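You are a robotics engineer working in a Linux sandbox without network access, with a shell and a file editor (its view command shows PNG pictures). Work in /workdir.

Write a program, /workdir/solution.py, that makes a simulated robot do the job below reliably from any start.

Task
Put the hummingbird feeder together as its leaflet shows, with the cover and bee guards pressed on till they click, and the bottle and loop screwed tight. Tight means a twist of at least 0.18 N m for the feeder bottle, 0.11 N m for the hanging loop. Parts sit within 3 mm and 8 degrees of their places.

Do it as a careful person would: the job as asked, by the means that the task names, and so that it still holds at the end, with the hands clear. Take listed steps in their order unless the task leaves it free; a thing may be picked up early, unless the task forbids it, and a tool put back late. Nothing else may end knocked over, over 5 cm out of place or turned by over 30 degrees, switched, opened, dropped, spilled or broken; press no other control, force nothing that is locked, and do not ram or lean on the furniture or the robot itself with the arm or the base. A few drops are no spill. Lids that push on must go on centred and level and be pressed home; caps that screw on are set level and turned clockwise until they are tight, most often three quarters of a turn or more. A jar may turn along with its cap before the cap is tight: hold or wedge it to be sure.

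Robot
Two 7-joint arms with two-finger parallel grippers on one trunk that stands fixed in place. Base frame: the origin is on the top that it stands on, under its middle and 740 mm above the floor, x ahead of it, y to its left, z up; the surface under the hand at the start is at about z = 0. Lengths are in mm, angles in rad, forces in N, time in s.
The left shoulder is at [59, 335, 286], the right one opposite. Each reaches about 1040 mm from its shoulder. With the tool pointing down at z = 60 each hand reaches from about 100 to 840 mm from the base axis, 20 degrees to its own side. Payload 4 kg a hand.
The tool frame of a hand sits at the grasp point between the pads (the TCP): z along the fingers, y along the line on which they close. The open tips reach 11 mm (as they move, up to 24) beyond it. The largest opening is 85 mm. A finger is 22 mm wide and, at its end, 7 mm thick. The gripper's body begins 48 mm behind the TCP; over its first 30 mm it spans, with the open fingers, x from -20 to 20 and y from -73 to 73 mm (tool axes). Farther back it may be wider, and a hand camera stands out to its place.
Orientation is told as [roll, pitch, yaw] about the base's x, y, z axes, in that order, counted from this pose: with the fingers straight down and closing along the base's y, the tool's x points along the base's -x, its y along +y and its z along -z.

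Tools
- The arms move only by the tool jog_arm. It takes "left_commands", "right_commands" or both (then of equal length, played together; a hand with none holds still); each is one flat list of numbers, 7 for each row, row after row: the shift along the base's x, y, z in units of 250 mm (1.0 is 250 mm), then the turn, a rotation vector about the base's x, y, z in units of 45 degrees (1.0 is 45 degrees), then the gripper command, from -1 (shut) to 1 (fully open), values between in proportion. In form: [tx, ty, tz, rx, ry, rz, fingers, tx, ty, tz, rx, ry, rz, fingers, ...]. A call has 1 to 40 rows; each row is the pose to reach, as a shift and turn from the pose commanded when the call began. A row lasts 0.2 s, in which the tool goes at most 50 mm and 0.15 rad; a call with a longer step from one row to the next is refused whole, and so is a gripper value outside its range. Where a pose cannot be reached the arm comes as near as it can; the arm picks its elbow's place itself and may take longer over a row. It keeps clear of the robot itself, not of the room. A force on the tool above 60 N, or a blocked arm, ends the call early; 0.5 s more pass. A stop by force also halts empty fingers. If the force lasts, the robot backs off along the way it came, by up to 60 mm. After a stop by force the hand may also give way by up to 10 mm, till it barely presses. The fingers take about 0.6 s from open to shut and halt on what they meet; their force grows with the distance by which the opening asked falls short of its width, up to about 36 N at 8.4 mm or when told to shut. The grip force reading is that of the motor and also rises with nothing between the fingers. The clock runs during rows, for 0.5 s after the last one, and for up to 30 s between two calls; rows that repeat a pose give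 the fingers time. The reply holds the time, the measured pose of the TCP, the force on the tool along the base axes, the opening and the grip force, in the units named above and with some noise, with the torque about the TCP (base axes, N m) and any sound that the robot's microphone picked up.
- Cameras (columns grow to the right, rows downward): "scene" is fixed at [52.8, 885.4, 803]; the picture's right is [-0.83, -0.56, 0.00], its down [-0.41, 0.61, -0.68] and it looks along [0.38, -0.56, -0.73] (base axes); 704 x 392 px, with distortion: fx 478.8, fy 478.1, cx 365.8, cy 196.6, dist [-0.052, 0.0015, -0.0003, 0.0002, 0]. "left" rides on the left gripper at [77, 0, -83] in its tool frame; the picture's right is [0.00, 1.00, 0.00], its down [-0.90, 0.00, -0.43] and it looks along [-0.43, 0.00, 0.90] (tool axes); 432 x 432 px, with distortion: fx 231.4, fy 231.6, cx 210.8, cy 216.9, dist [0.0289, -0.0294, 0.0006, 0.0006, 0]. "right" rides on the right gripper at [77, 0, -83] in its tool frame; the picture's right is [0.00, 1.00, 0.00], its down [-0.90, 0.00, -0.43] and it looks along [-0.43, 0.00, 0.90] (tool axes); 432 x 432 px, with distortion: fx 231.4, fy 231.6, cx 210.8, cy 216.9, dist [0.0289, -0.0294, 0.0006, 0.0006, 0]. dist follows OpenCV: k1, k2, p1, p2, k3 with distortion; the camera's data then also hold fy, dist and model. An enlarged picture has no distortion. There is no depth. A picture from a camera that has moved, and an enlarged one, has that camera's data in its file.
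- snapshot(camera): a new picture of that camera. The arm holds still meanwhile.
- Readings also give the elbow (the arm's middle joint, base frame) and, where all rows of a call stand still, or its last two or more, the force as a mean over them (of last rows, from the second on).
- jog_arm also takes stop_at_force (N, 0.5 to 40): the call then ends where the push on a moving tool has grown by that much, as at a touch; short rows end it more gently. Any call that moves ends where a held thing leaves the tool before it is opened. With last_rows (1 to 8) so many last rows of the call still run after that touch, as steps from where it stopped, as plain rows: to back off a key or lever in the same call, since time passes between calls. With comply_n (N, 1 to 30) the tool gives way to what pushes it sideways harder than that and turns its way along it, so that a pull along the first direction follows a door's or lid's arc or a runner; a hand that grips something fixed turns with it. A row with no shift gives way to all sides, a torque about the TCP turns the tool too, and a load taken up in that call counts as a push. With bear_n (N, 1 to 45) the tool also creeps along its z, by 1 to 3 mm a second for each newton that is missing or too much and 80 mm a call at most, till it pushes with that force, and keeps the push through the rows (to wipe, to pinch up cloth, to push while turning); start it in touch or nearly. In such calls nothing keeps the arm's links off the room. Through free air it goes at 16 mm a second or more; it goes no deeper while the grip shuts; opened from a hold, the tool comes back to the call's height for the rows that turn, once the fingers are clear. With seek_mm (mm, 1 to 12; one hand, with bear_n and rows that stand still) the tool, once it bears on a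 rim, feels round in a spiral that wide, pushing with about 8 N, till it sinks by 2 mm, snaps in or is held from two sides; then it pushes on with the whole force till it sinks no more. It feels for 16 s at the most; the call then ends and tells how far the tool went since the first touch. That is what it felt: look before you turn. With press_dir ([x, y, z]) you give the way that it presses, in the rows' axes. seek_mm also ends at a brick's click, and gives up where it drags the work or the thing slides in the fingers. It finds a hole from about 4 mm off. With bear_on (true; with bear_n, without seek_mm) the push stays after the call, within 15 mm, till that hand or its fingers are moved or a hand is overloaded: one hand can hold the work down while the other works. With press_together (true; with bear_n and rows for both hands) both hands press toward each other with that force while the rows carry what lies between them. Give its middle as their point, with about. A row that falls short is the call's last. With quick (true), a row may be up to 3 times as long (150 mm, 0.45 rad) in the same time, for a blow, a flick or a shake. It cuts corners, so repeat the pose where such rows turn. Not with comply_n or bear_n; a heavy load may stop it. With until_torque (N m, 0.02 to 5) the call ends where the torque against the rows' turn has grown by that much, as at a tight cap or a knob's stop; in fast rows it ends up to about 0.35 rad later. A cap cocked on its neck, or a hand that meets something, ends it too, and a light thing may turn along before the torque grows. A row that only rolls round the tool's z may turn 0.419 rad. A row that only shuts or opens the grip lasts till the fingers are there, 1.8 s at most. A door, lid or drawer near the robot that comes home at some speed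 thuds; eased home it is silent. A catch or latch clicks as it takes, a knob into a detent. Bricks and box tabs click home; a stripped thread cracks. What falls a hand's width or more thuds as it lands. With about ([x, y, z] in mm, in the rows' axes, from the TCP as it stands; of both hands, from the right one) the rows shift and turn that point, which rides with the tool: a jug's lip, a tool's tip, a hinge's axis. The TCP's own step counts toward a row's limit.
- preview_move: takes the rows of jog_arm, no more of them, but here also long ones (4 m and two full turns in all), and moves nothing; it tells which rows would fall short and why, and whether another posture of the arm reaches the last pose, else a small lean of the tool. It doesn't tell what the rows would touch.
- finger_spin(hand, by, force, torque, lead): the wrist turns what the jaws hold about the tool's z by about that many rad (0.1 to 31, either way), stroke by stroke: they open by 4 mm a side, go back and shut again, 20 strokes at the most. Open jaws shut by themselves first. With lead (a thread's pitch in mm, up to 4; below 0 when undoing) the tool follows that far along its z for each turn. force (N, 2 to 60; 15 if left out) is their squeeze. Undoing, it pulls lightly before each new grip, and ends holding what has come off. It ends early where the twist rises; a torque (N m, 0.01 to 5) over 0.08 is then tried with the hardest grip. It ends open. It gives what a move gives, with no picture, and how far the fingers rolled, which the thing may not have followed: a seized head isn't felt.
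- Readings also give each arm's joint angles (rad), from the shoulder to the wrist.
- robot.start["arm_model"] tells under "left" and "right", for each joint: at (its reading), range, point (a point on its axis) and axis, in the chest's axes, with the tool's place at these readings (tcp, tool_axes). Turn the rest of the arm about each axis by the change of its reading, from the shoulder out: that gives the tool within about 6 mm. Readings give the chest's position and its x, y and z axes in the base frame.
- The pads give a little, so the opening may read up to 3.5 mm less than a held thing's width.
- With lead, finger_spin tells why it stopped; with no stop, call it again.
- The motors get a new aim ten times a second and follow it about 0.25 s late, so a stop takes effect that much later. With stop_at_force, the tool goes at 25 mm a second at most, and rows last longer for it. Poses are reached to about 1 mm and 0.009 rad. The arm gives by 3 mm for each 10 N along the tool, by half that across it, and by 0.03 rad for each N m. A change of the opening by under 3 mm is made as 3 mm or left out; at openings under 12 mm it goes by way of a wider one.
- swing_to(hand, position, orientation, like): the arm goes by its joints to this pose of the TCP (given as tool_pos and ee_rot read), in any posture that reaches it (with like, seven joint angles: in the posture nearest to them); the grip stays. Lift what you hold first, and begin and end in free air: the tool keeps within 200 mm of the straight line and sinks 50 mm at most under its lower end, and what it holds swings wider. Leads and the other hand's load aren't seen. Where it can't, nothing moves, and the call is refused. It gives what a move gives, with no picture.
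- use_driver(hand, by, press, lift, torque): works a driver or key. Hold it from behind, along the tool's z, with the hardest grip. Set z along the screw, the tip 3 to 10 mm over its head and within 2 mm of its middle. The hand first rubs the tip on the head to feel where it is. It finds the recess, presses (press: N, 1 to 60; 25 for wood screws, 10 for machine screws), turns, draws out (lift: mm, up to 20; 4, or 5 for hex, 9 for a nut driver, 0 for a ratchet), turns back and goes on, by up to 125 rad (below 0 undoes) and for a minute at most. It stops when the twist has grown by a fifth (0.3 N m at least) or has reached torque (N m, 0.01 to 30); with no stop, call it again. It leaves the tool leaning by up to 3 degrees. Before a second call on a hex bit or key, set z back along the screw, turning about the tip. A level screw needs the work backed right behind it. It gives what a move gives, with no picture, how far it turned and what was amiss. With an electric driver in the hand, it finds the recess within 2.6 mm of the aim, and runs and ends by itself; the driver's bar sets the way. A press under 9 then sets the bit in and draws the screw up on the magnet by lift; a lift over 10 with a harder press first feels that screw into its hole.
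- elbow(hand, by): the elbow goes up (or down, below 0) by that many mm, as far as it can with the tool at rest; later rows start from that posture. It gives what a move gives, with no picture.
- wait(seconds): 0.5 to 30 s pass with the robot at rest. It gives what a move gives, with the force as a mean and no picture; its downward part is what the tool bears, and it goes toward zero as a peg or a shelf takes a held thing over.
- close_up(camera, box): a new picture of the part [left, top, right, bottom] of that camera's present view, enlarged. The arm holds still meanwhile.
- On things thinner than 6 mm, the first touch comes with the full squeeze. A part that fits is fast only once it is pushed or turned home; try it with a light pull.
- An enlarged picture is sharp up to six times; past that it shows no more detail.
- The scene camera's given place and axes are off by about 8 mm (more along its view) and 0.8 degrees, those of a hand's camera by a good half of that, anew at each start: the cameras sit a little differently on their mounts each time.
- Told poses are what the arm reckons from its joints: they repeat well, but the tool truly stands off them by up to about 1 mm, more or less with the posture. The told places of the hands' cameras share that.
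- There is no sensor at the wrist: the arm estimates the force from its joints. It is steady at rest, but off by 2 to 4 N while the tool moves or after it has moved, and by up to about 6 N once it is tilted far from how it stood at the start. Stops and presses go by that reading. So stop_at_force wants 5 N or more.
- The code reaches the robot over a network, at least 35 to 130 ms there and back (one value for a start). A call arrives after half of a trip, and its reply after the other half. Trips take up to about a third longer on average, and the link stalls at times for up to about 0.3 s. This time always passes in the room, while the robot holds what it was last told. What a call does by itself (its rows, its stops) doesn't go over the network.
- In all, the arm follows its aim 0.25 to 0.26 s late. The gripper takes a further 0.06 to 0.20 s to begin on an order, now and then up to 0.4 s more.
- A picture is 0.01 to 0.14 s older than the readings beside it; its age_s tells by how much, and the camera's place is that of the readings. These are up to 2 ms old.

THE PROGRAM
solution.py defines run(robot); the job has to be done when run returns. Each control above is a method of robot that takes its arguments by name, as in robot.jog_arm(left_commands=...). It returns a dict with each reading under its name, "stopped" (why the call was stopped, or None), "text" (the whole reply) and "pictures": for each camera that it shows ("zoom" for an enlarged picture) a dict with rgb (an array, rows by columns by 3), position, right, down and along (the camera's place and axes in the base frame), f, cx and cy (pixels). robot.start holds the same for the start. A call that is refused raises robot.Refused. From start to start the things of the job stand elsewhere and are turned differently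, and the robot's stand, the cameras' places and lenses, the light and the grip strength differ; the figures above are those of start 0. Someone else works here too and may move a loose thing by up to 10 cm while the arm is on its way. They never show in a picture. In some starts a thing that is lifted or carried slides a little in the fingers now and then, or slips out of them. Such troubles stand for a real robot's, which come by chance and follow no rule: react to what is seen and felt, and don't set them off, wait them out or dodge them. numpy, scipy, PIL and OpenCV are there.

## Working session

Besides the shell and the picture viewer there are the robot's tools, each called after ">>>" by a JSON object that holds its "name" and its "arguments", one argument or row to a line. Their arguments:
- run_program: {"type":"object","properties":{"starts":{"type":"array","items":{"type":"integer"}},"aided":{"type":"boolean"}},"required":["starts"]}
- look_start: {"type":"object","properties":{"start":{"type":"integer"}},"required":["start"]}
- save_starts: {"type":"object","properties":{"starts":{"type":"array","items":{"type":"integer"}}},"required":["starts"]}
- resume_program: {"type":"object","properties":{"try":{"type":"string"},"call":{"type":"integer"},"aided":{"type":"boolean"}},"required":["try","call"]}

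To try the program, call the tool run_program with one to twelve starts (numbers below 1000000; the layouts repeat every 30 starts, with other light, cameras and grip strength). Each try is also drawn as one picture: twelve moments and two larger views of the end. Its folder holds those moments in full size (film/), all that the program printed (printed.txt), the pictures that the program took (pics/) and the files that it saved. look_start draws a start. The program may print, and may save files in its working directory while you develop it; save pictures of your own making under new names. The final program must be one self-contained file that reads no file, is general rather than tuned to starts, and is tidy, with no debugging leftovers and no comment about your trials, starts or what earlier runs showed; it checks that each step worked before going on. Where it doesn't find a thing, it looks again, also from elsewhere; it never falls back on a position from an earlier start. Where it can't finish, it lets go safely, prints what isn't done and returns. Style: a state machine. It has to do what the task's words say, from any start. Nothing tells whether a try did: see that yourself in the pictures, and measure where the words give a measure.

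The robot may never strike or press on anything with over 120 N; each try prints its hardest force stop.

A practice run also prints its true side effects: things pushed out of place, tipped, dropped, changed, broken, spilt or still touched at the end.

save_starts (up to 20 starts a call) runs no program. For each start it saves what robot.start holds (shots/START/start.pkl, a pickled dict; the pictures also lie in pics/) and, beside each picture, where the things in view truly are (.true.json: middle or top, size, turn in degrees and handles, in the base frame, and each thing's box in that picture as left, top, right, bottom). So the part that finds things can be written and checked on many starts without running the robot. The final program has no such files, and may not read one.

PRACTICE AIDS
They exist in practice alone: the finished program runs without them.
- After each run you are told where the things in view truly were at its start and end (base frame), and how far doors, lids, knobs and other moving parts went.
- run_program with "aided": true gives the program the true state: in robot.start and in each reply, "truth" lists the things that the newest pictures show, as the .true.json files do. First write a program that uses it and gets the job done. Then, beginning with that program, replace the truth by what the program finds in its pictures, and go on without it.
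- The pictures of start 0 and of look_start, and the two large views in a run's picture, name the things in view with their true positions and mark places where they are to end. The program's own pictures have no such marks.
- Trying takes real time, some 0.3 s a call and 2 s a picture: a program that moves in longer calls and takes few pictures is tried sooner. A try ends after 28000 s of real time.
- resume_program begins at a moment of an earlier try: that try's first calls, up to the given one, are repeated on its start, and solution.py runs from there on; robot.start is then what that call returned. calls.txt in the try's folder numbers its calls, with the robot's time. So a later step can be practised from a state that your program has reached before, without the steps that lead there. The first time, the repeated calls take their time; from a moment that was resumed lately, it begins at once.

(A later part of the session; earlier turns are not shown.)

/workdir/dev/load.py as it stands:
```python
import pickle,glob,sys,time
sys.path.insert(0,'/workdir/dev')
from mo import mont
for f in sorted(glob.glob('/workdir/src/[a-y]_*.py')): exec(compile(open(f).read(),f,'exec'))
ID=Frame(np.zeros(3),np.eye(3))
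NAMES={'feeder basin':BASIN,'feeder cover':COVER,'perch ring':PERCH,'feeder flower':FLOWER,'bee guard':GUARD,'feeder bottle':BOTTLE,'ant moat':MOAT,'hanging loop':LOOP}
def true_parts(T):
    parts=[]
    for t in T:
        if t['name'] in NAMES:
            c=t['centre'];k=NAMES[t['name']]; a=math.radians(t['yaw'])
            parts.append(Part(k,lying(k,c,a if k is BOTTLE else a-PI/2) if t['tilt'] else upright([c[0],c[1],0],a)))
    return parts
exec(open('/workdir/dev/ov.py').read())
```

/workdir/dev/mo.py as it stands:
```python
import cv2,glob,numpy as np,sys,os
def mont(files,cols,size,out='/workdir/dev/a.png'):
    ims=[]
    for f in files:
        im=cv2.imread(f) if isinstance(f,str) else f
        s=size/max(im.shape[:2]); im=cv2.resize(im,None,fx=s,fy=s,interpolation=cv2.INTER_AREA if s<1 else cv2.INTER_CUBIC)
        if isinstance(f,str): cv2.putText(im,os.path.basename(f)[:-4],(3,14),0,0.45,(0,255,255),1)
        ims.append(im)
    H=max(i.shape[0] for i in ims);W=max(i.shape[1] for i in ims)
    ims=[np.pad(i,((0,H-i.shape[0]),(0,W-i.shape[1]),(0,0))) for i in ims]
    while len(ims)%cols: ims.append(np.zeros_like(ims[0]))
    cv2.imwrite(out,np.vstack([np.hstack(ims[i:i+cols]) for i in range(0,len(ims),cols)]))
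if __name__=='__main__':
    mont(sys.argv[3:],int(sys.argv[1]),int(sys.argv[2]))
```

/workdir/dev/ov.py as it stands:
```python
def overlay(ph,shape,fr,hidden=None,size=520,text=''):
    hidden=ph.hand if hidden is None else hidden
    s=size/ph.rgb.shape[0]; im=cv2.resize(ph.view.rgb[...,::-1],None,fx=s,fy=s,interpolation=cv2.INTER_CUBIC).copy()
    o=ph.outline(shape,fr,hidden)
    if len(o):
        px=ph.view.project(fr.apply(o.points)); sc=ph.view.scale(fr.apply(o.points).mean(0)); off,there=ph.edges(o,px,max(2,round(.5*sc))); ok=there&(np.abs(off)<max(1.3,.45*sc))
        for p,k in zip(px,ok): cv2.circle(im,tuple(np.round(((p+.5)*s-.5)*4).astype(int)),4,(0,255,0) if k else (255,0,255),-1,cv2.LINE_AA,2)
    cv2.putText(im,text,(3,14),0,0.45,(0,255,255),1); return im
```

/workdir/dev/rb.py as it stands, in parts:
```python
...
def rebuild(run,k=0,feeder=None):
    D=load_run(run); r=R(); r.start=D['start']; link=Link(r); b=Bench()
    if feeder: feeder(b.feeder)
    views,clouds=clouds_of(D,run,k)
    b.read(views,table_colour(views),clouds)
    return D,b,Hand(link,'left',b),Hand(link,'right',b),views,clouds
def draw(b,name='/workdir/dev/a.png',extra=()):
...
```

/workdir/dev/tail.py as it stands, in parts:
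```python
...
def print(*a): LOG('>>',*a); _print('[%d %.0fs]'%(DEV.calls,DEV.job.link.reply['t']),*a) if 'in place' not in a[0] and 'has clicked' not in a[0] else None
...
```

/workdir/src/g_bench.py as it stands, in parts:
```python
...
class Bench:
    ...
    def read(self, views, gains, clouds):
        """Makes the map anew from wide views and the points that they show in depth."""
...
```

>>> {"name": "run_program", "arguments": {
  "starts": [0,3,4],
  "aided": true
}}

```text
start 0: the program ran to its end; ended at 672 s after 436 calls; force stops 0; side effects: feeder guard0 on the floor; picture: runs/034_start0/film.png
truly, at the start (base frame, mm): feeder basin middle [289.0, 342.0, 12.0], turned -92.0 degrees; perch ring middle [263.0, 168.0, 12.0], turned -84.0 degrees; feeder flower middle [351.0, 486.0, 5.0], turned -149.0 degrees; feeder flower middle [408.0, 285.0, 5.0], turned -116.0 degrees; feeder flower middle [521.0, 35.0, 5.0], turned 140.0 degrees; feeder flower middle [542.0, 130.0, 5.0], turned 59.0 degrees; ant moat middle [479.0, 519.0, 11.0], turned -110.0 degrees; feeder cover middle [196.0, 485.0, 17.0], turned -93.0 degrees; bee guard middle [406.0, 542.0, 7.0], turned 133.0 degrees; bee guard middle [406.0, 386.0, 7.0], turned -103.0 degrees; bee guard middle [496.0, 330.0, 7.0], turned 160.0 degrees; bee guard middle [382.0, 170.0, 7.0], turned -14.0 degrees; feeder bottle middle [407.0, 631.0, 28.0], turned 27.0 degrees; hanging loop middle [461.0, 219.0, 10.0], turned 10.0 degrees; feeder leaflet middle [634.0, 460.0, 133.0], turned -90.0 degrees; sealing ring middle [385.0, -20.0, 5.0], turned -90.0 degrees
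truly, at the end (base frame, mm): feeder basin middle [289.0, 342.0, 12.0], turned -92.0 degrees; perch ring middle [263.0, 168.0, 12.0], turned -84.0 degrees; feeder flower middle [351.0, 486.0, 5.0], turned -149.0 degrees; feeder flower middle [408.0, 285.0, 5.0], turned -116.0 degrees; feeder flower middle [521.0, 35.0, 5.0], turned 140.0 degrees; feeder flower middle [542.0, 130.0, 5.0], turned 59.0 degrees; ant moat middle [479.0, 519.0, 11.0], turned -110.0 degrees; feeder cover middle [196.0, 485.0, 17.0], turned -93.0 degrees; bee guard middle [469.0, 429.0, 7.0], turned -166.0 degrees; bee guard middle [452.0, 653.0, 7.0], turned 127.0 degrees; bee guard middle [309.0, 44.0, 7.0], turned -88.0 degrees; feeder bottle middle [362.0, 633.0, 73.0], turned 124.0 degrees; hanging loop middle [469.0, 349.0, 21.0], turned 121.0 degrees; feeder leaflet middle [634.0, 460.0, 133.0], turned -90.0 degrees
truly, parts that move: spinner crank turns from 0 (shut) to 360 (open) degrees: 0 at the start, 0 to 0 on the way, 0 at the end
[97 149s] bee guard T [426.0, 336.0, 7.0] d=[ 20.1 -51.2 -45.4] yaw -154.0 tilt 85 z [-4.0, 18.0]
[109 164s] bee guard T [426.0, 336.0, 7.0] d=[-70.    4.4 -45. ] yaw -154.0 tilt 85 z [-4.0, 18.0]
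[124 188s] bee guard T [381.0, 174.0, 7.0] d=[-0.6  2.6  0. ] yaw -57.0 tilt 180 z [0.0, 14.0]
[139 214s] bee guard T [413.0, 559.0, 7.0] d=[ 6.9 16.4  0. ] yaw 92.0 tilt 85 z [-1.0, 15.0]
[150 240s] loop drop -> the fingers did not get a good hold of the hanging loop
[222 371s] lay True
[223 371s] bee guard T [426.0, 336.0, 7.0] d=[  69.9 -366.1    0. ] yaw -154.0 tilt 85 z [-4.0, 18.0]
[227 378s] retake bee guard -> the bee guard is not where it was
[246 411s] lay True
[247 411s] bee guard T [426.0, 336.0, 7.0] d=[-10.4 -29.8   0. ] yaw -154.0 tilt 85 z [-4.0, 18.0]
[265 435s] lay False
[266 435s] bee guard T [426.0, 336.0, 7.0] d=[-42.  -93.8  -0.2] yaw -154.0 tilt 85 z [-4.0, 18.0]
[281 452s] lay False
[282 452s] bee guard T [426.0, 336.0, 7.0] d=[-42.4 -93.8  -0.2] yaw -154.0 tilt 85 z [-4.0, 18.0]
[300 482s] lay False
[301 482s] bee guard T [426.0, 336.0, 7.0] d=[ -26.  -318.1   -0.2] yaw -154.0 tilt 85 z [-4.0, 18.0]
[316 500s] lay False
[317 500s] bee guard T [426.0, 336.0, 7.0] d=[ -25.9 -317.7   -0.2] yaw -154.0 tilt 85 z [-4.0, 18.0]
[332 518s] lay False
[333 518s] bee guard T [426.0, 336.0, 7.0] d=[ -25.9 -317.6   -0.2] yaw -154.0 tilt 85 z [-4.0, 18.0]
[348 540s] stood True
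[349 540s] bee guard T [381.0, 174.0, 7.0] d=[ 73.1 128.5   0. ] yaw -57.0 tilt 180 z [0.0, 14.0]
[365 572s] lay True
[366 572s] hanging loop T [456.0, 226.0, 10.0] d=[ -12.4 -123.1  -11. ] yaw 38.0 tilt 94 z [-8.0, 27.0]
[385 599s] stood True
[386 599s] hanging loop T [456.0, 226.0, 10.0] d=[ -12.2 -124.2  -11. ] yaw 38.0 tilt 94 z [-8.0, 27.0]
[436 672s] bottle T [373.0, 622.0, 73.0] d=[  1.5  -0.2 -45.6] yaw 120.0 tilt 0 z [0.0, 145.0]
[436 672s] retake hanging loop -> the left hand finds no clear pose within reach

start 3: the program ran to its end; ended at 499 s after 326 calls; force stops 0; side effects: none; picture: runs/034_start3/film.png
truly, at the start (base frame, mm): feeder basin middle [239.0, 306.0, 12.0], turned 95.0 degrees; perch ring middle [239.0, 146.0, 12.0], turned -90.0 degrees; feeder flower middle [362.0, 276.0, 5.0], turned 102.0 degrees; feeder flower middle [382.0, 341.0, 5.0], turned 155.0 degrees; feeder flower middle [359.0, 18.0, 5.0], turned -29.0 degrees; feeder flower middle [479.0, -33.0, 5.0], turned -90.0 degrees; ant moat middle [366.0, 175.0, 11.0], turned 127.0 degrees; feeder cover middle [162.0, 475.0, 17.0], turned 120.0 degrees; bee guard middle [301.0, 409.0, 7.0], turned 35.0 degrees; bee guard middle [410.0, 5.0, 7.0], turned 158.0 degrees; bee guard middle [447.0, 227.0, 7.0], turned -72.0 degrees; bee guard middle [417.0, 107.0, 7.0], turned 5.0 degrees; feeder bottle middle [376.0, 462.0, 28.0], turned -90.0 degrees; hanging loop middle [164.0, 11.0, 10.0], turned 117.0 degrees; feeder leaflet middle [585.0, 408.0, 133.0], turned -91.0 degrees; sealing ring middle [335.0, -70.0, 5.0], turned -90.0 degrees
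truly, at the end (base frame, mm): feeder basin middle [239.0, 306.0, 12.0], turned 95.0 degrees; perch ring middle [239.0, 146.0, 12.0], turned -90.0 degrees; feeder flower middle [362.0, 276.0, 5.0], turned 102.0 degrees; feeder flower middle [382.0, 341.0, 5.0], turned 155.0 degrees; feeder flower middle [359.0, 18.0, 5.0], turned -29.0 degrees; feeder flower middle [479.0, -33.0, 5.0], turned -90.0 degrees; ant moat middle [366.0, 175.0, 11.0], turned 127.0 degrees; feeder cover middle [162.0, 475.0, 17.0], turned 120.0 degrees; bee guard middle [236.0, 476.0, 8.0], turned -22.0 degrees; bee guard middle [292.0, 30.0, 7.0], turned -177.0 degrees; bee guard middle [464.0, 173.0, 7.0], turned -46.0 degrees; bee guard middle [342.0, 77.0, 7.0], turned 1.0 degrees; feeder bottle middle [413.0, 597.0, 73.0], turned 120.0 degrees; feeder leaflet middle [585.0, 408.0, 133.0], turned -91.0 degrees
truly, parts that move: spinner crank turns from 0 (shut) to 360 (open) degrees: 0 at the start, 0 to 0 on the way, 0 at the end
[96 152s] bee guard T [464.0, 173.0, 7.0] d=[ 18.  -53.4 -45. ] yaw -46.0 tilt 85 z [-1.0, 15.0]
[108 166s] bee guard T [236.0, 476.0, 8.0] d=[-63.5  67.4 -43.9] yaw -22.0 tilt 123 z [-4.0, 21.0]
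[123 187s] bee guard T [411.0, 101.0, 7.0] d=[-5.4 -5.6  0. ] yaw -5.0 tilt 180 z [0.0, 14.0]
[137 206s] bee guard T [422.0, 8.0, 7.0] d=[12.6  3.9  0. ] yaw -164.0 tilt 85 z [-1.0, 15.0]
[150 221s] hanging loop T [190.0, 25.0, 8.0] d=[ 27.3  14.  -47.4] yaw 121.0 tilt 105 z [-10.0, 26.0]
[201 278s] retake bee guard -> the left hand finds no clear pose within reach
[221 343s] lay True
[222 343s] bee guard T [293.0, 30.0, 7.0] d=[ 1.4 -0.3  0. ] yaw -177.0 tilt 0 z [0.0, 14.0]
[237 361s] stood True
[238 361s] bee guard T [292.0, 30.0, 7.0] d=[0.1 0.1 0. ] yaw -177.0 tilt 0 z [0.0, 14.0]
[241 365s] retake bee guard -> the left hand finds no clear pose within reach
[256 387s] stood True
[257 387s] bee guard T [342.0, 77.0, 7.0] d=[ 1.8 -0.7  0. ] yaw 1.0 tilt 180 z [0.0, 14.0]
[273 414s] lay False
[274 414s] hanging loop T [169.0, -243.0, 9.0] d=[ -9.8 -41.8  -1. ] yaw 169.0 tilt 100 z [-10.0, 28.0]
[277 416s] retake hanging loop -> the hanging loop is not where it was
[326 499s] bottle T [413.0, 597.0, 73.0] d=[ -7.1   6.4 -43.9] yaw 120.0 tilt 0 z [0.0, 145.0]
[326 499s] retake hanging loop -> the left hand finds no clear pose within reach

start 4: the program ran to its end; ended at 555 s after 370 calls; force stops 0; side effects: none; picture: runs/034_start4/film.png
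truly, at the start (base frame, mm): feeder basin middle [317.0, 371.0, 12.0], turned -143.0 degrees; perch ring middle [214.0, 157.0, 12.0], turned 163.0 degrees; feeder flower middle [445.0, 462.0, 5.0], turned -158.0 degrees; feeder flower middle [365.0, 480.0, 5.0], turned 88.0 degrees; feeder flower middle [147.0, 429.0, 5.0], turned 174.0 degrees; feeder flower middle [426.0, 108.0, 5.0], turned 93.0 degrees; ant moat middle [462.0, 299.0, 11.0], turned -78.0 degrees; feeder cover middle [172.0, 567.0, 17.0], turned 32.0 degrees; bee guard middle [197.0, 353.0, 7.0], turned 86.0 degrees; bee guard middle [495.0, 204.0, 7.0], turned 149.0 degrees; bee guard middle [386.0, 185.0, 7.0], turned 37.0 degrees; bee guard middle [470.0, 142.0, 7.0], turned 63.0 degrees; feeder bottle middle [425.0, 597.0, 28.0], turned -175.0 degrees; hanging loop middle [342.0, 155.0, 10.0], turned -178.0 degrees; feeder leaflet middle [627.0, 447.0, 133.0], turned -93.0 degrees; sealing ring middle [385.0, -20.0, 5.0], turned -90.0 degrees
truly, at the end (base frame, mm): feeder basin middle [304.0, 426.0, 12.0], turned -142.0 degrees; perch ring middle [214.0, 157.0, 12.0], turned 163.0 degrees; feeder flower middle [445.0, 462.0, 5.0], turned -158.0 degrees; feeder flower middle [365.0, 480.0, 5.0], turned 88.0 degrees; feeder flower middle [147.0, 429.0, 5.0], turned 174.0 degrees; feeder flower middle [426.0, 108.0, 5.0], turned 93.0 degrees; ant moat middle [462.0, 299.0, 11.0], turned -78.0 degrees; feeder cover middle [172.0, 567.0, 17.0], turned 32.0 degrees; bee guard middle [404.0, 222.0, 7.0], turned 60.0 degrees; bee guard middle [468.0, 207.0, 7.0], turned 146.0 degrees; bee guard middle [269.0, 307.0, 7.0], turned -103.0 degrees; bee guard middle [484.0, 142.0, 7.0], turned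 93.0 degrees; feeder bottle middle [452.0, 623.0, 73.0], turned -96.0 degrees; hanging loop middle [372.0, 158.0, 21.0], turned -31.0 degrees; fountain bowl middle [265.0, -85.0, 14.0], turned -90.0 degrees; fountain base middle [298.0, -270.0, 44.0], turned -90.0 degrees
truly, parts that move: spinner crank turns from 0 (shut) to 360 (open) degrees: 0 at the start, 0 to 0 on the way, 0 at the end
[96 149s] bee guard T [470.0, 142.0, 7.0] d=[ 84.4 -43.  -45.6] yaw 63.0 tilt 0 z [0.0, 14.0]
[108 162s] bee guard T [495.0, 210.0, 7.0] d=[ -0.5   6.2 -45.2] yaw 145.0 tilt 0 z [0.0, 14.0]
[123 182s] bee guard T [463.0, 157.0, 7.0] d=[-7.1 14.9  0. ] yaw 90.0 tilt 85 z [-1.0, 15.0]
[137 200s] bee guard T [199.0, 348.0, 7.0] d=[ 0.6 -5.   0. ] yaw 90.0 tilt 0 z [0.0, 14.0]
[153 221s] hanging loop T [327.0, 217.0, 8.0] d=[-14.2  62.2 -47.3] yaw -153.0 tilt 106 z [-10.0, 26.0]
[222 344s] stood True
[223 344s] bee guard T [404.0, 222.0, 7.0] d=[-0.3 -0.4  0. ] yaw 60.0 tilt 0 z [0.0, 14.0]
[242 373s] lay True
[243 373s] bee guard T [484.0, 142.0, 7.0] d=[-0.3 -0.1  0. ] yaw 93.0 tilt 0 z [0.0, 14.0]
[258 392s] stood True
[259 392s] bee guard T [484.0, 142.0, 7.0] d=[-0.2  0.3  0. ] yaw 93.0 tilt 0 z [0.0, 14.0]
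[262 397s] retake bee guard -> the left hand finds no clear pose within reach
[278 419s] stood True
[279 419s] bee guard T [468.0, 207.0, 7.0] d=[-0.4  1.1  0. ] yaw 146.0 tilt 0 z [0.0, 14.0]
[295 454s] lay True
[296 454s] hanging loop T [369.0, 154.0, 21.0] d=[-3.5 -3.7  0. ] yaw -36.0 tilt 0 z [0.0, 43.0]
[314 477s] stood True
[315 477s] hanging loop T [372.0, 158.0, 21.0] d=[-0.1  0.5  0. ] yaw -31.0 tilt 0 z [0.0, 43.0]
[370 555s] retake bottle -> the bottle is not where it was
[370 555s] retake hanging loop -> the left hand finds no clear pose within reach
```

```bash
cd /workdir; grep -n "" runs/034_start4/log.txt | sed -n '/RESURVEY/,$p' | grep -v "^[0-9]*:  #" | cut -c1-200 | tail -75
```

```text
281:   reached left [484.1 142.2  32.7] twist -4.29 lean -0 cost 0.2
284:     foot [484.2 141.7   0.1]
288:>> stood True
289:>> bee guard T [484.0, 142.0, 7.0] d=[-0.2  0.3  0. ] yaw 93.0 tilt 0 z [0.0, 14.0]
290:== TEST retake bee guard
292:   reached left [271.7 308.1  29.7] twist -2.52 lean -10 cost 2.3
293:   fit #262.19 sup 0.35 len 24 reach 8 [267.4 305.6   0. ] moved [-0.6 -0.4  0. ] yaw -0.0 doubt 0.10 0.13 0.000 0.0s
294:   fit #262.20 lying sup 1.00 len 56 reach 22 [268.9 307.3   7.2] bearing -16 rise 0.08 roll 0.00
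295:   fit #262.22 lying sup 0.70 len 39 reach 22 [267.5 307.8   7.2] bearing 159 rise 0.08 roll 0.00
296:   fit #262.23 lying sup 0.70 len 39 reach 22 [267.5 307.7   7.2] bearing 160 rise 0.08 roll 0.00
297:   fit #262.24 lying sup 1.00 len 56 reach 22 [268.9 307.3   7.2] bearing -17 rise 0.08 roll 0.00
298:   fit #262.25 sup 0.30 len 20 reach 22 [266.8 307.5   0. ] moved [-1.2  1.5  0. ] yaw -0.0 doubt 0.11 0.16 0.000 0.0s
299:   fit #262.26 sup 0.29 len 25 reach 22 [269.  306.9  14. ] moved [1.  0.9 0. ] yaw -0.0 doubt 0.09 0.14 0.000 0.0s
300:   located bee guard [268.9 307.3   7.2] yaw -16 up 0.1 T [269.0, 307.0, 7.0] d=[ 0.1 -0.3 -0.2] yaw -103.0 tilt 85 z [-4.0, 18.0]
301:>> retake bee guard -> the left hand finds no clear pose within reach
302:== TEST retake bee guard
305:   reached left [494.  210.   29.9] twist -1.56 lean -0 cost 0.0
306:   fit #266.27 sup 1.00 len 68 reach 8 [495.1 210.2   0. ] moved [1.1 0.2 0. ] yaw -0.0 doubt 0.05 0.05 0.000 0.0s
307:   located bee guard [495.1 210.2   7. ] yaw -0 up 1.0 T [495.0, 210.0, 7.0] d=[-0.1 -0.2  0. ] yaw 145.0 tilt 0 z [0.0, 14.0]
309:   reached left [495.1 210.2  29.9] twist -1.56 lean -0 cost 0.0
314:   reached left [468.2 206.5  33.1] twist -1.54 lean 0 cost 0.1
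317:     foot [468.4 205.9  -0.2]
321:>> stood True
322:>> bee guard T [468.0, 207.0, 7.0] d=[-0.4  1.1  0. ] yaw 146.0 tilt 0 z [0.0, 14.0]
323:== TEST retake hanging loop
325:   reached left [332.  204.2  26.6] twist -3.76 lean -45 cost 0.0
326:   fit #282.28 lying sup 0.55 len 47 reach 8 [324.6 226.8  10. ] bearing -59 rise 0.00 roll 0.00
327:   fit #282.29 lying sup 0.56 len 46 reach 22 [324.9 226.9  10. ] bearing -58 rise 0.00 roll 0.00
328:   fit #282.30 lying sup 0.65 len 54 reach 22 [324.2 222.3   9.8] bearing -67 rise -0.07 roll 0.64
329:   fit #282.31 lying sup 0.67 len 57 reach 22 [326.3 223.1   9.8] bearing -60 rise -0.07 roll -0.64
330:   fit #282.32 lying sup 0.62 len 86 reach 22 [327.4 216.8   8.3] bearing -65 rise -0.28 roll 0.00
331:   fit #282.39 lying sup 0.53 len 43 reach 22 [315.8 239.5   9.8] bearing 118 rise -0.07 roll -0.64
332:   fit #282.44 lying sup 0.55 len 50 reach 22 [326.  208.8   8.3] bearing 142 rise -0.28 roll 0.00
333:   fit #282.49 sup 0.40 len 48 reach 22 [319.7 233.    0. ] moved [-4.3 15.   0. ] yaw 33.1 doubt 0.13 0.22 0.017 0.1s
334:   located hanging loop [326.3 223.1   9.8] yaw -60 up -0.1 T [327.0, 217.0, 8.0] d=[ 0.7 -6.1 -1.8] yaw -153.0 tilt 105 z [-10.0, 26.0]
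336:   reached left [333.  211.2  27.5] twist -3.79 lean -38 cost 0.3
342:   reached left [365.5 140.   35.8] twist -1.36 lean 56 cost 0.3
345:     foot [372.5 157.7  -3.2]
349:>> lay True
350:>> hanging loop T [369.0, 154.0, 21.0] d=[-3.5 -3.7  0. ] yaw -36.0 tilt 0 z [0.0, 43.0]
352:   reached left [372.5 157.7  30.8] twist -3.69 lean -0 cost 0.0
353:   fit #299.50 sup 0.88 len 83 reach 8 [369.3 154.4   0. ] moved [-3.2 -3.3  0. ] yaw 53.9 doubt 0.05 0.05 0.009 0.1s
354:   located hanging loop [369.3 154.4  21. ] yaw 54 up 1.0 T [369.0, 154.0, 21.0] d=[-0.3 -0.4  0. ] yaw -36.0 tilt 0 z [0.0, 43.0]
356:   reached left [369.3 154.4  30.8] twist -3.25 lean -0 cost 2.0
357:   fit #302.51 sup 0.92 len 90 reach 8 [369.5 154.5   0. ] moved [0.2 0.1 0. ] yaw 54.7 doubt 0.05 0.05 0.013 0.1s
358:   located hanging loop [369.5 154.5  21. ] yaw 55 up 1.0 T [369.0, 154.0, 21.0] d=[-0.5 -0.5  0. ] yaw -36.0 tilt 0 z [0.0, 43.0]
360:   reached left [369.5 154.5  30.8] twist -3.24 lean -0 cost 0.0
365:   reached left [372.1 157.9  33.9] twist -3.16 lean -0 cost 0.0
368:     foot [372.1 157.5   0.1]
372:>> stood True
373:>> hanging loop T [372.0, 158.0, 21.0] d=[-0.1  0.5  0. ] yaw -31.0 tilt 0 z [0.0, 43.0]
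374:== RESURVEY
375:== SURVEY None real 606
409:   map basin [304. 424.  12.] 
410:   map cover [174.  564.   16.5] 
411:   map perch ring [214. 158.  12.] 
412:   map flower [148. 430.   5.] 
413:   map flower [446. 462.   5.] 
414:   map flower [364. 480.   5.] 
415:   map flower [426. 106.   5.] 
416:   map bee guard [268. 308.   7.] 
417:   map bee guard [404. 222.   7.] 
418:   map bee guard [484. 142.   7.] 
419:   map bee guard [468. 206.   7.] 
420:   map bottle [ 268.  -154.    72.5] 
421:   map ant moat [462. 298.  11.] 
422:   map hanging loop [362. 152.  10.] lying -144
423:   site [564. 238.   0.] []
424:== TEST retake bottle
427:   reached left [ 268.  -154.   109.6] twist -3.02 lean -0 cost 0.0
428:   fit #370.52 sup 0.08 len 24 reach 8 [ 275.1 -151.2    0. ] moved [7.1 2.8 0. ] yaw -0.0 doubt 0.83 0.25 0.000 0.0s
429:   fit #370.53 sup 0.12 len 37 reach 22 [ 280.7 -151.5    0. ] moved [12.7  2.5  0. ] yaw -0.0 doubt 0.30 0.18 0.000 0.0s
430:>> retake bottle -> the bottle is not where it was
431:== TEST retake hanging loop
432:>> retake hanging loop -> the left hand finds no clear pose within reach
```

```bash
cd /workdir; grep -n "" runs/034_start0/log.txt | sed -n '/loop drop/,$p' | grep -v "^[0-9]*:  #" | grep -v "fit #.* sup 0\.[0-7]" | grep -v "map \(flo\|bas\|cov\|per\|ant\)" | cut -c1-170 | head -120
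```

```text
147:== TEST loop drop
150:   reached left [461.7 206.2  26.6] twist -4.31 lean -45 cost 0.0
163:   located hanging loop [463.6 214.7   8.3] yaw -84 up -0.3 T [464.0, 216.0, 8.0] d=[ 0.4  1.3 -0.3] yaw 11.0 tilt 105 z [-10.0, 26.0]
165:   reached left [465.3 199.1  26.6] twist -4.29 lean -45 cost 0.0
171:>> loop drop -> the fingers did not get a good hold of the hanging loop
172:== TEST bottle stand
174:   reached left [403.4 630.6  28. ] twist -3.44 lean -30 cost 0.1
175:   fit #153.27 lying sup 1.00 len 190 reach 8 [406.6 631.3  28. ] bearing 27 rise 0.00 roll 0.00
176:   located bottle [406.6 631.3  28. ] yaw 27 up 0.0 T [407.0, 631.0, 28.0] d=[ 0.4 -0.3  0. ] yaw 27.0 tilt 90 z [0.0, 56.0]
178:   reached left [407.9 632.   28. ] twist -3.39 lean -23 cost 0.3
184:   reached left [372.  622.   77.4] twist -4.94 lean 68 cost 0.2
187:     foot [372.5 622.4   0.2]
191:== RESURVEY
192:== SURVEY None real 369
220:   map bee guard [412. 560.   7.] 
221:   map bee guard [426. 336.   7.] 
222:   map bee guard [406. 240.   7.] 
223:   map bee guard [380. 174.   7.] 
224:   map bottle [376.  622.   72.5] 
226:   map hanging loop [454. 228.  10.] lying -48
227:   site [444. 102.   0.] []
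228:== TEST retake bee guard
230:   reached left [412.  560.   29.9] twist -3.98 lean -0 cost 0.0
235:   fit #207.33 lying sup 1.00 len 55 reach 22 [412.2 560.1   7.2] bearing -89 rise 0.08 roll 0.00
238:   located bee guard [412.2 560.1   7.2] yaw -89 up 0.1 T [413.0, 559.0, 7.0] d=[ 0.8 -1.1 -0.2] yaw 92.0 tilt 85 z [-1.0, 15.0]
240:   reached left [412.4 550.3  28.4] twist -5.25 lean -30 cost 2.6
241:   fit #210.36 lying sup 0.97 len 52 reach 8 [412.5 559.8   7.2] bearing -89 rise 0.08 roll 0.00
242:   located bee guard [412.5 559.8   7.2] yaw -89 up 0.1 T [413.0, 559.0, 7.0] d=[ 0.5 -0.8 -0.2] yaw 92.0 tilt 85 z [-1.0, 15.0]
244:   reached left [412.8 550.1  28.4] twist -5.24 lean -30 cost 0.6
249:   reached left [345.7 719.7  21.6] twist -5.13 lean 55 cost 0.6
252:     foot [356.1 702.1  -3.8]
256:>> lay True
257:>> bee guard T [426.0, 336.0, 7.0] d=[  69.9 -366.1    0. ] yaw -154.0 tilt 85 z [-4.0, 18.0]
260:   reached left [356.1 702.1  29.9] twist -2.99 lean -0 cost 0.0
264:>> retake bee guard -> the bee guard is not where it was
265:== TEST retake bee guard
267:   reached left [426.  336.   29.9] twist -2.90 lean -0 cost 0.0
270:   fit #230.47 lying sup 1.00 len 54 reach 22 [425.9 337.3   7.2] bearing 119 rise 0.08 roll 0.00
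271:   fit #230.48 lying sup 1.00 len 54 reach 22 [425.9 337.3   7.2] bearing 119 rise 0.08 roll 0.00
276:   located bee guard [425.9 337.3   7.2] yaw 119 up 0.1 T [426.0, 336.0, 7.0] d=[ 0.1 -1.3 -0.2] yaw -154.0 tilt 85 z [-4.0, 18.0]
278:   reached left [420.7 346.8  27.8] twist -1.11 lean -38 cost 2.3
279:   fit #233.53 lying sup 0.96 len 50 reach 8 [425.8 337.3   7.2] bearing 119 rise 0.08 roll 0.00
280:   located bee guard [425.8 337.3   7.2] yaw 119 up 0.1 T [426.0, 336.0, 7.0] d=[ 0.2 -1.3 -0.2] yaw -154.0 tilt 85 z [-4.0, 18.0]
282:   reached left [420.5 346.8  27.8] twist -1.10 lean -38 cost 0.3
288:   reached left [445.9 348.8  22.4] twist -1.09 lean 48 cost 0.1
291:     foot [436.4 365.8   5.4]
295:>> lay True
296:>> bee guard T [426.0, 336.0, 7.0] d=[-10.4 -29.8   0. ] yaw -154.0 tilt 85 z [-4.0, 18.0]
298:   reached left [436.4 365.8  29.9] twist -1.14 lean -0 cost 0.0
301:   fit #250.57 lying sup 1.00 len 56 reach 22 [426.6 364.9   7.2] bearing -176 rise 0.08 roll 0.00
302:   fit #250.58 lying sup 1.00 len 56 reach 22 [426.6 364.9   7.2] bearing -176 rise 0.08 roll 0.00
306:   located bee guard [426.6 364.9   7.2] yaw -176 up 0.1 T [426.0, 336.0, 7.0] d=[ -0.6 -28.9  -0.2] yaw -154.0 tilt 85 z [-4.0, 18.0]
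308:   reached left [429.1 365.   26.1] twist -3.17 lean -0 cost 6.0
309:   fit #253.62 lying sup 1.00 len 56 reach 8 [426.2 365.    7.2] bearing -178 rise 0.08 roll 0.00
310:   located bee guard [426.2 365.    7.2] yaw -178 up 0.1 T [426.0, 336.0, 7.0] d=[ -0.2 -29.   -0.2] yaw -154.0 tilt 85 z [-4.0, 18.0]
312:   reached left [428.7 365.1  26.1] twist -3.20 lean -0 cost 4.0
317:   reached left [470.3 430.6  28.8] twist -3.14 lean -0 cost 0.6
320:     foot [474.7 431.4   6.6]
324:>> lay False
325:>> bee guard T [426.0, 336.0, 7.0] d=[-42.  -93.8  -0.2] yaw -154.0 tilt 85 z [-4.0, 18.0]
327:   reached left [470.4 430.4  26.1] twist -3.14 lean -0 cost 4.0
328:   fit #269.63 lying sup 1.00 len 56 reach 8 [468.1 430.    7.2] bearing -166 rise 0.08 roll -0.00
329:   located bee guard [468.1 430.    7.2] yaw -166 up 0.1 T [426.0, 336.0, 7.0] d=[-42.1 -94.   -0.2] yaw -154.0 tilt 85 z [-4.0, 18.0]
331:   reached left [470.5 430.6  26.1] twist -3.14 lean -0 cost 4.0
336:   reached left [469.9 430.5  28.9] twist -3.14 lean 0 cost 0.4
339:     foot [475.2 431.5   6.6]
343:>> lay False
344:>> bee guard T [426.0, 336.0, 7.0] d=[-42.4 -93.8  -0.2] yaw -154.0 tilt 85 z [-4.0, 18.0]
345:== TEST retake bee guard
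347:   reached left [406.  240.   29.9] twist -3.67 lean -0 cost 0.0
349:   fit #285.65 lying sup 1.00 len 55 reach 22 [407.3 240.5   7.2] bearing 58 rise 0.08 roll 0.00
350:   fit #285.66 lying sup 1.00 len 55 reach 22 [407.3 240.5   7.2] bearing 59 rise 0.08 roll 0.00
356:   located bee guard [407.3 240.5   7.2] yaw 58 up 0.1 T [407.0, 240.0, 7.0] d=[-0.3 -0.5 -0.2] yaw -34.0 tilt 85 z [-4.0, 18.0]
358:   reached left [399.5 228.   28.4] twist -4.98 lean -30 cost 6.5
359:   fit #288.72 lying sup 0.98 len 54 reach 8 [407.2 240.3   7.2] bearing 59 rise 0.08 roll 0.00
360:   located bee guard [407.2 240.3   7.2] yaw 59 up 0.1 T [407.0, 240.0, 7.0] d=[-0.2 -0.3 -0.2] yaw -34.0 tilt 85 z [-4.0, 18.0]
362:   reached left [401.1 230.2  28.5] twist -4.97 lean -23 cost 4.4
367:   reached left [461.3 661.7  31.6] twist -3.14 lean -22 cost 1.5
370:     foot [457.4 658.5   6.7]
374:>> lay False
375:>> bee guard T [426.0, 336.0, 7.0] d=[ -26.  -318.1   -0.2] yaw -154.0 tilt 85 z [-4.0, 18.0]
377:   reached left [456.4 657.7  27.4] twist -3.14 lean -7 cost 4.1
378:   fit #304.73 lying sup 1.00 len 56 reach 8 [451.6 653.7   7.2] bearing -140 rise 0.08 roll 0.00
379:   located bee guard [451.6 653.7   7.2] yaw -140 up 0.1 T [426.0, 336.0, 7.0] d=[ -25.6 -317.7   -0.2] yaw -154.0 tilt 85 z [-4.0, 18.0]
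381:   reached left [458.3 659.4  28.1] twist -3.13 lean -15 cost 4.3
386:   reached left [458.6 659.4  30.8] twist -3.14 lean -15 cost 0.4
389:     foot [457.3 658.1   6.5]
393:>> lay False
394:>> bee guard T [426.0, 336.0, 7.0] d=[ -25.9 -317.7   -0.2] yaw -154.0 tilt 85 z [-4.0, 18.0]
396:   reached left [456.3 657.3  27.4] twist -3.14 lean -7 cost 4.1
397:   fit #320.74 lying sup 1.00 len 56 reach 8 [452.5 653.8   7.2] bearing -140 rise 0.08 roll 0.00
398:   located bee guard [452.5 653.8   7.2] yaw -140 up 0.1 T [426.0, 336.0, 7.0] d=[ -26.5 -317.8   -0.2] yaw -154.0 tilt 85 z [-4.0, 18.0]
400:   reached left [456.9 657.4  27.4] twist -3.14 lean -7 cost 4.1
405:   reached left [456.5 657.7  29.9] twist -3.14 lean -8 cost 0.4
408:     foot [457.3 658.    6.5]
412:>> lay False
413:>> bee guard T [426.0, 336.0, 7.0] d=[ -25.9 -317.6   -0.2] yaw -154.0 tilt 85 z [-4.0, 18.0]
414:== TEST retake bee guard
416:   reached left [380.  174.   29.9] twist -3.21 lean -0 cost 0.0
417:   fit #336.75 sup 0.83 len 56 reach 8 [378.7 175.9   0. ] moved [-1.3  1.9  0. ] yaw -0.0 doubt 0.07 0.06 0.000 0.0s
418:   located bee guard [378.7 175.9   7. ] yaw -0 up 1.0 T [381.0, 174.0, 7.0] d=[ 2.3 -1.9  0. ] yaw -57.0 tilt 180 z [0.0, 14.0]
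420:   reached left [378.7 175.9  29.9] twist -3.21 lean -0 cost 0.0
425:   reached left [307.8  46.2  33.1] twist -3.33 lean -0 cost 0.4
428:     foot [307.9  45.5   0.1]
432:>> stood True
433:>> bee guard T [381.0, 174.0, 7.0] d=[ 73.1 128.5   0. ] yaw -57.0 tilt 180 z [0.0, 14.0]
434:== TEST retake hanging loop
436:   reached left [463.2 217.8  27.5] twist -3.71 lean -38 cost 0.3
444:   located hanging loop [455.4 226.4   9.8] yaw -55 up -0.1 T [456.0, 226.0, 10.0] d=[ 0.6 -0.4  0.2] yaw 38.0 tilt 94 z [-8.0, 27.0]
446:   reached left [463.4 215.3  27.5] twist -3.82 lean -38 cost 0.3
452:   reached left [471.4 331.6  37.1] twist -1.40 lean 57 cost 0.3
455:     foot [468.4 349.1   1.8]
459:>> lay True
460:>> hanging loop T [456.0, 226.0, 10.0] d=[ -12.4 -123.1  -11. ] yaw 38.0 tilt 94 z [-8.0, 27.0]
463:   reached left [468.4 349.1  30.8] twist -3.71 lean -0 cost 0.0
464:   fit #370.98 sup 0.92 len 90 reach 8 [468.3 346.1   0. ] moved [-0.1 -3.   0. ] yaw -134.9 doubt 0.07 0.05 0.009 0.1s
465:   located hanging loop [468.3 346.1  21. ] yaw -135 up 1.0 T [456.0, 226.0, 10.0] d=[ -12.3 -120.1  -11. ] yaw 38.0 tilt 94 z [-8.0, 27.0]
467:   reached left [468.3 346.1  30.8] twist -3.96 lean -0 cost 2.0
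468:   fit #373.99 sup 0.91 len 87 reach 8 [468.1 346.4   0. ] moved [-0.2  0.3  0. ] yaw -136.2 doubt 0.06 0.05 0.010 0.1s
469:   located hanging loop [468.1 346.4  21. ] yaw -136 up 1.0 T [456.0, 226.0, 10.0] d=[ -12.1 -120.4  -11. ] yaw 38.0 tilt 94 z [-8.0, 27.0]
```

```bash
cd /workdir; cat dev/rb.py; grep -n "" runs/034_start3/log.txt | sed -n '/RESURVEY/,$p' | grep -v "^[0-9]*:  #" | grep -v "fit #.* sup 0\.[0-4]" | grep -v "map \(flo\|bas\|cov\|per\|ant\)" | cut -c1-170 | head -90
```

```text
exec(open('/workdir/dev/load.py').read())
import os
np.set_printoptions(precision=1,suppress=True,linewidth=200)
class R: pass
def load_run(run):
    D=pickle.load(open('/workdir/runs/%s/data.pkl'%run,'rb'))
    wide=[p for p in D['photos'] if p['side']=='left' and 'dist' in p['pic']]
    D['sweeps']=[wide[k:k+18] for k in range(0,len(wide)-17,18)]
    D['err']=Frame(*D['error'])
    return D
def clouds_of(D,run,k):
    f='/workdir/dev/cache_%s_%d.pkl'%(run,k)
    views=[View(p['pic'],D['err']) for p in D['sweeps'][k]]
    if os.path.exists(f): return views,pickle.load(open(f,'rb'))
    clouds=[stereo_points(arc[k],[arc[k-1],arc[k+1]]) for arc in (views[:10],views[10:]) for k in range(1,len(arc)-1)]
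    pickle.dump(clouds,open(f,'wb')); return views,clouds
def rebuild(run,k=0,feeder=None):
    D=load_run(run); r=R(); r.start=D['start']; link=Link(r); b=Bench()
    if feeder: feeder(b.feeder)
    views,clouds=clouds_of(D,run,k)
    b.read(views,table_colour(views),clouds)
    return D,b,Hand(link,'left',b),Hand(link,'right',b),views,clouds
def draw(b,name='/workdir/dev/a.png',extra=()):
    s=1.0; im=np.full((int(900*s),int(1250*s),3),255,np.uint8)
    def px(x,y): return (int((800-y)*s),int((830-x)*s))
    for i in range(0,b.margins.shape[0],2):
        for j in range(0,b.margins.shape[1],2):
            if b.margins[i,j]>0: cv2.circle(im,px(MAP_LOW[0]+j*CELL,MAP_LOW[1]+i*CELL),3,(225,225,225),-1)
    for x,y,r,t in b.room:
        c=cv2.applyColorMap(np.uint8([[min(255,t)]]),cv2.COLORMAP_JET)[0,0]
        cv2.circle(im,px(x,y),int(r*s),tuple(int(v) for v in c),-1)
    for p in b.parts+b.feeder.parts():
        for x,y,r,t in p.columns(): cv2.circle(im,px(x,y),int(r*s),(0,0,0),1)
    for x,y in extra: cv2.drawMarker(im,px(x,y),(255,0,255),0,10)
    for v in range(0,801,100): cv2.putText(im,str(v),px(v,795),0,0.4,(0,0,0))
    for v in range(-400,801,100): cv2.putText(im,str(v),px(-55,v),0,0.4,(0,0,0))
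    cv2.imwrite(name,im); return im
178:== RESURVEY
179:== SURVEY None real 343
205:   map bee guard [464. 172.   7.] 
206:   map bee guard [422.   8.   7.] 
207:   map bee guard [236. 476.   7.] 
208:   map bee guard [410. 100.   7.] 
209:   map bottle [420.  594.   72.5] 
211:   map hanging loop [186.  24.  10.] lying 36
212:   site [516.  62.   0.] []
213:== TEST retake bee guard
214:>> retake bee guard -> the left hand finds no clear pose within reach
215:== TEST retake bee guard
217:   reached left [422.    8.   29.9] twist -3.20 lean -0 cost 0.0
219:   fit #204.8 lying sup 0.64 len 36 reach 22 [423.2   8.2   7.2] bearing 14 rise 0.08 roll 0.00
220:   fit #204.9 lying sup 0.61 len 33 reach 22 [421.6   8.9   7.2] bearing 107 rise 0.08 roll 0.00
221:   fit #204.10 lying sup 0.61 len 34 reach 22 [421.6   8.9   7.2] bearing 107 rise 0.08 roll 0.00
222:   fit #204.11 lying sup 0.99 len 54 reach 22 [421.9   7.8   7.2] bearing -162 rise 0.08 roll 0.00
223:   fit #204.12 lying sup 0.60 len 33 reach 22 [422.7   5.7   7.2] bearing -71 rise 0.08 roll 0.00
226:   located bee guard [421.9   7.8   7.2] yaw -162 up 0.1 T [422.0, 8.0, 7.0] d=[ 0.1  0.2 -0.2] yaw -164.0 tilt 85 z [-1.0, 15.0]
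229:   reached left [410.    4.1  26.8] twist -2.08 lean 45 cost 2.0
230:   fit #208.15 lying sup 1.00 len 56 reach 8 [421.6   7.8   7.2] bearing -164 rise 0.08 roll 0.00
231:   located bee guard [421.6   7.8   7.2] yaw -164 up 0.1 T [422.0, 8.0, 7.0] d=[ 0.4  0.2 -0.2] yaw -164.0 tilt 85 z [-1.0, 15.0]
233:   reached left [409.5   4.4  26.8] twist -2.11 lean 45 cost 0.0
239:   reached left [310.7  29.9  23.9] twist -2.27 lean -40 cost 0.4
242:     foot [291.6  30.3   4.9]
246:>> lay True
247:>> bee guard T [293.0, 30.0, 7.0] d=[ 1.4 -0.3  0. ] yaw -177.0 tilt 0 z [0.0, 14.0]
249:   reached left [291.6  30.3  29.9] twist -2.23 lean -0 cost 0.0
250:   fit #225.16 sup 1.00 len 68 reach 8 [292.9  29.1   0. ] moved [ 1.3 -1.3  0. ] yaw 180.0 doubt 0.04 0.04 0.000 0.0s
251:   located bee guard [292.9  29.1   7. ] yaw 180 up 1.0 T [293.0, 30.0, 7.0] d=[0.1 0.9 0. ] yaw -177.0 tilt 0 z [0.0, 14.0]
253:   reached left [292.9  29.1  29.9] twist -2.23 lean -0 cost 0.0
258:   reached left [292.3  30.1  33.2] twist -2.23 lean -0 cost 0.0
261:     foot [291.9  29.9   0.2]
265:>> stood True
266:>> bee guard T [292.0, 30.0, 7.0] d=[0.1 0.1 0. ] yaw -177.0 tilt 0 z [0.0, 14.0]
267:== TEST retake bee guard
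269:   reached left [240.2 476.   29.7] twist -3.82 lean -10 cost 2.3
271:   fit #241.18 lying sup 0.89 len 50 reach 22 [234.3 475.1   7.2] bearing -57 rise 0.08 roll 0.00
272:   fit #241.19 lying sup 0.59 len 32 reach 22 [233.5 476.5   7.2] bearing 113 rise 0.08 roll 0.00
273:   fit #241.20 lying sup 0.58 len 32 reach 22 [233.5 476.5   7.2] bearing 115 rise 0.08 roll 0.00
274:   fit #241.22 lying sup 0.88 len 49 reach 22 [234.3 475.2   7.2] bearing -59 rise 0.08 roll 0.00
277:   located bee guard [234.3 475.1   7.2] yaw -57 up 0.1 T [236.0, 476.0, 8.0] d=[1.7 0.9 0.8] yaw -22.0 tilt 123 z [-4.0, 21.0]
278:>> retake bee guard -> the left hand finds no clear pose within reach
279:== TEST retake bee guard
281:   reached left [410.  100.   29.9] twist -3.08 lean -0 cost 0.0
282:   fit #244.25 sup 0.83 len 56 reach 8 [409.5 101.6   0. ] moved [-0.5  1.6  0. ] yaw -0.0 doubt 0.07 0.06 0.000 0.0s
283:   located bee guard [409.5 101.6   7. ] yaw -0 up 1.0 T [411.0, 101.0, 7.0] d=[ 1.5 -0.6  0. ] yaw -5.0 tilt 180 z [0.0, 14.0]
285:   reached left [409.5 101.6  29.9] twist -3.09 lean -0 cost 0.0
290:   reached left [340.2  78.   33.3] twist -2.93 lean -0 cost 0.5
293:     foot [340.2  77.7  -0.2]
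297:>> stood True
298:>> bee guard T [342.0, 77.0, 7.0] d=[ 1.8 -0.7  0. ] yaw 1.0 tilt 180 z [0.0, 14.0]
299:== TEST retake hanging loop
301:   reached left [195.2  30.7  28.1] twist -1.37 lean -30 cost 0.6
303:   fit #260.27 lying sup 0.55 len 79 reach 22 [194.8  29.1  10. ] bearing 37 rise 0.00 roll 0.00
304:   fit #260.28 lying sup 0.55 len 65 reach 22 [188.6  21.3   9.8] bearing 26 rise -0.07 roll 0.64
305:   fit #260.30 lying sup 0.71 len 113 reach 22 [189.9  24.9   8.3] bearing 34 rise -0.28 roll 0.00
306:   fit #260.37 lying sup 0.51 len 49 reach 22 [188.2  23.    9.8] bearing -149 rise -0.07 roll -0.64
308:   located hanging loop [189.9  24.9   8.3] yaw 34 up -0.3 T [190.0, 25.0, 8.0] d=[ 0.1  0.1 -0.3] yaw 121.0 tilt 105 z [-10.0, 26.0]
310:   reached left [197.2  29.8  28.2] twist -1.41 lean -23 cost 4.4
316:   reached left [ 180.6 -191.3   35.2] twist -0.50 lean -7 cost 2.4
319:     foot [ 173.1 -221.4   32.7]
323:>> lay False
324:>> hanging loop T [169.0, -243.0, 9.0] d=[ -9.8 -41.8  -1. ] yaw 169.0 tilt 100 z [-10.0, 28.0]
326:   reached left [ 181.9 -190.2   28.1] twist -0.51 lean -30 cost 0.6
329:>> retake hanging loop -> the hanging loop is not where it was
330:== RESURVEY
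331:== SURVEY None real 554
358:   map bee guard [292.  30.   7.] 
359:   map bee guard [464. 172.   7.] 
360:   map bee guard [234. 476.   7.] 
361:   map bee guard [342.  78.   7.] 
362:   map bottle [422.  588.   72.5] 
364:   map hanging loop [ 172. -240.   10.] lying -84
365:   site [452.  70.   0.] []
366:== TEST retake bottle
368:   reached left [422.  588.  109.6] twist -3.24 lean -0 cost 0.0
369:   fit #317.70 sup 0.89 len 285 reach 8 [419.8 590.6   0. ] moved [-2.2  2.6  0. ] yaw -0.0 doubt 0.08 0.07 0.000 0.0s
370:   located bottle [419.8 590.6  72.5] yaw -0 up 1.0 T [420.0, 591.0, 73.0] d=[0.2 0.4 0.5] yaw 120.0 tilt 0 z [0.0, 145.0]
372:   reached left [419.8 590.6 109.6] twist -3.24 lean -0 cost 0.0
379:>> bottle T [413.0, 597.0, 73.0] d=[ -7.1   6.4 -43.9] yaw 120.0 tilt 0 z [0.0, 145.0]
380:== TEST retake hanging loop
381:>> retake hanging loop -> the left hand finds no clear pose within reach
```

```bash
cd /workdir; cat dev/load.py; cat > dev/t14.py <<'E'
exec(open('/workdir/dev/rb.py').read())
import sys
D,b,L,H,views,clouds=rebuild(sys.argv[1],int(sys.argv[2]))
for p in b.parts: print(p.kind.name,p.middle)
draw(b,extra=[(356,702),(457,658)])
E
python3 dev/t14.py 034_start0 1
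```

```text
import pickle,glob,sys,time
sys.path.insert(0,'/workdir/dev')
from mo import mont
for f in sorted(glob.glob('/workdir/src/[a-y]_*.py')): exec(compile(open(f).read(),f,'exec'))
ID=Frame(np.zeros(3),np.eye(3))
NAMES={'feeder basin':BASIN,'feeder cover':COVER,'perch ring':PERCH,'feeder flower':FLOWER,'bee guard':GUARD,'feeder bottle':BOTTLE,'ant moat':MOAT,'hanging loop':LOOP}
def true_parts(T):
    parts=[]
    for t in T:
        if t['name'] in NAMES:
            c=t['centre'];k=NAMES[t['name']]; a=math.radians(t['yaw'])
            parts.append(Part(k,lying(k,c,a if k is BOTTLE else a-PI/2) if t['tilt'] else upright([c[0],c[1],0],a)))
    return parts
exec(open('/workdir/dev/ov.py').read())
basin [288. 342.  12.]
cover [196.  482.   16.5]
perch ring [262. 168.  12.]
flower [408. 286.   5.]
flower [350. 488.   5.]
flower [542. 130.   5.]
flower [522.  34.   5.]
bee guard [406. 240.   7.]
bee guard [426. 336.   7.]
bee guard [380. 174.   7.]
bee guard [412. 562.   7.]
bottle [374.  620.   72.5]
ant moat [480. 518.  11.]
hanging loop [454. 228.  10.]
```

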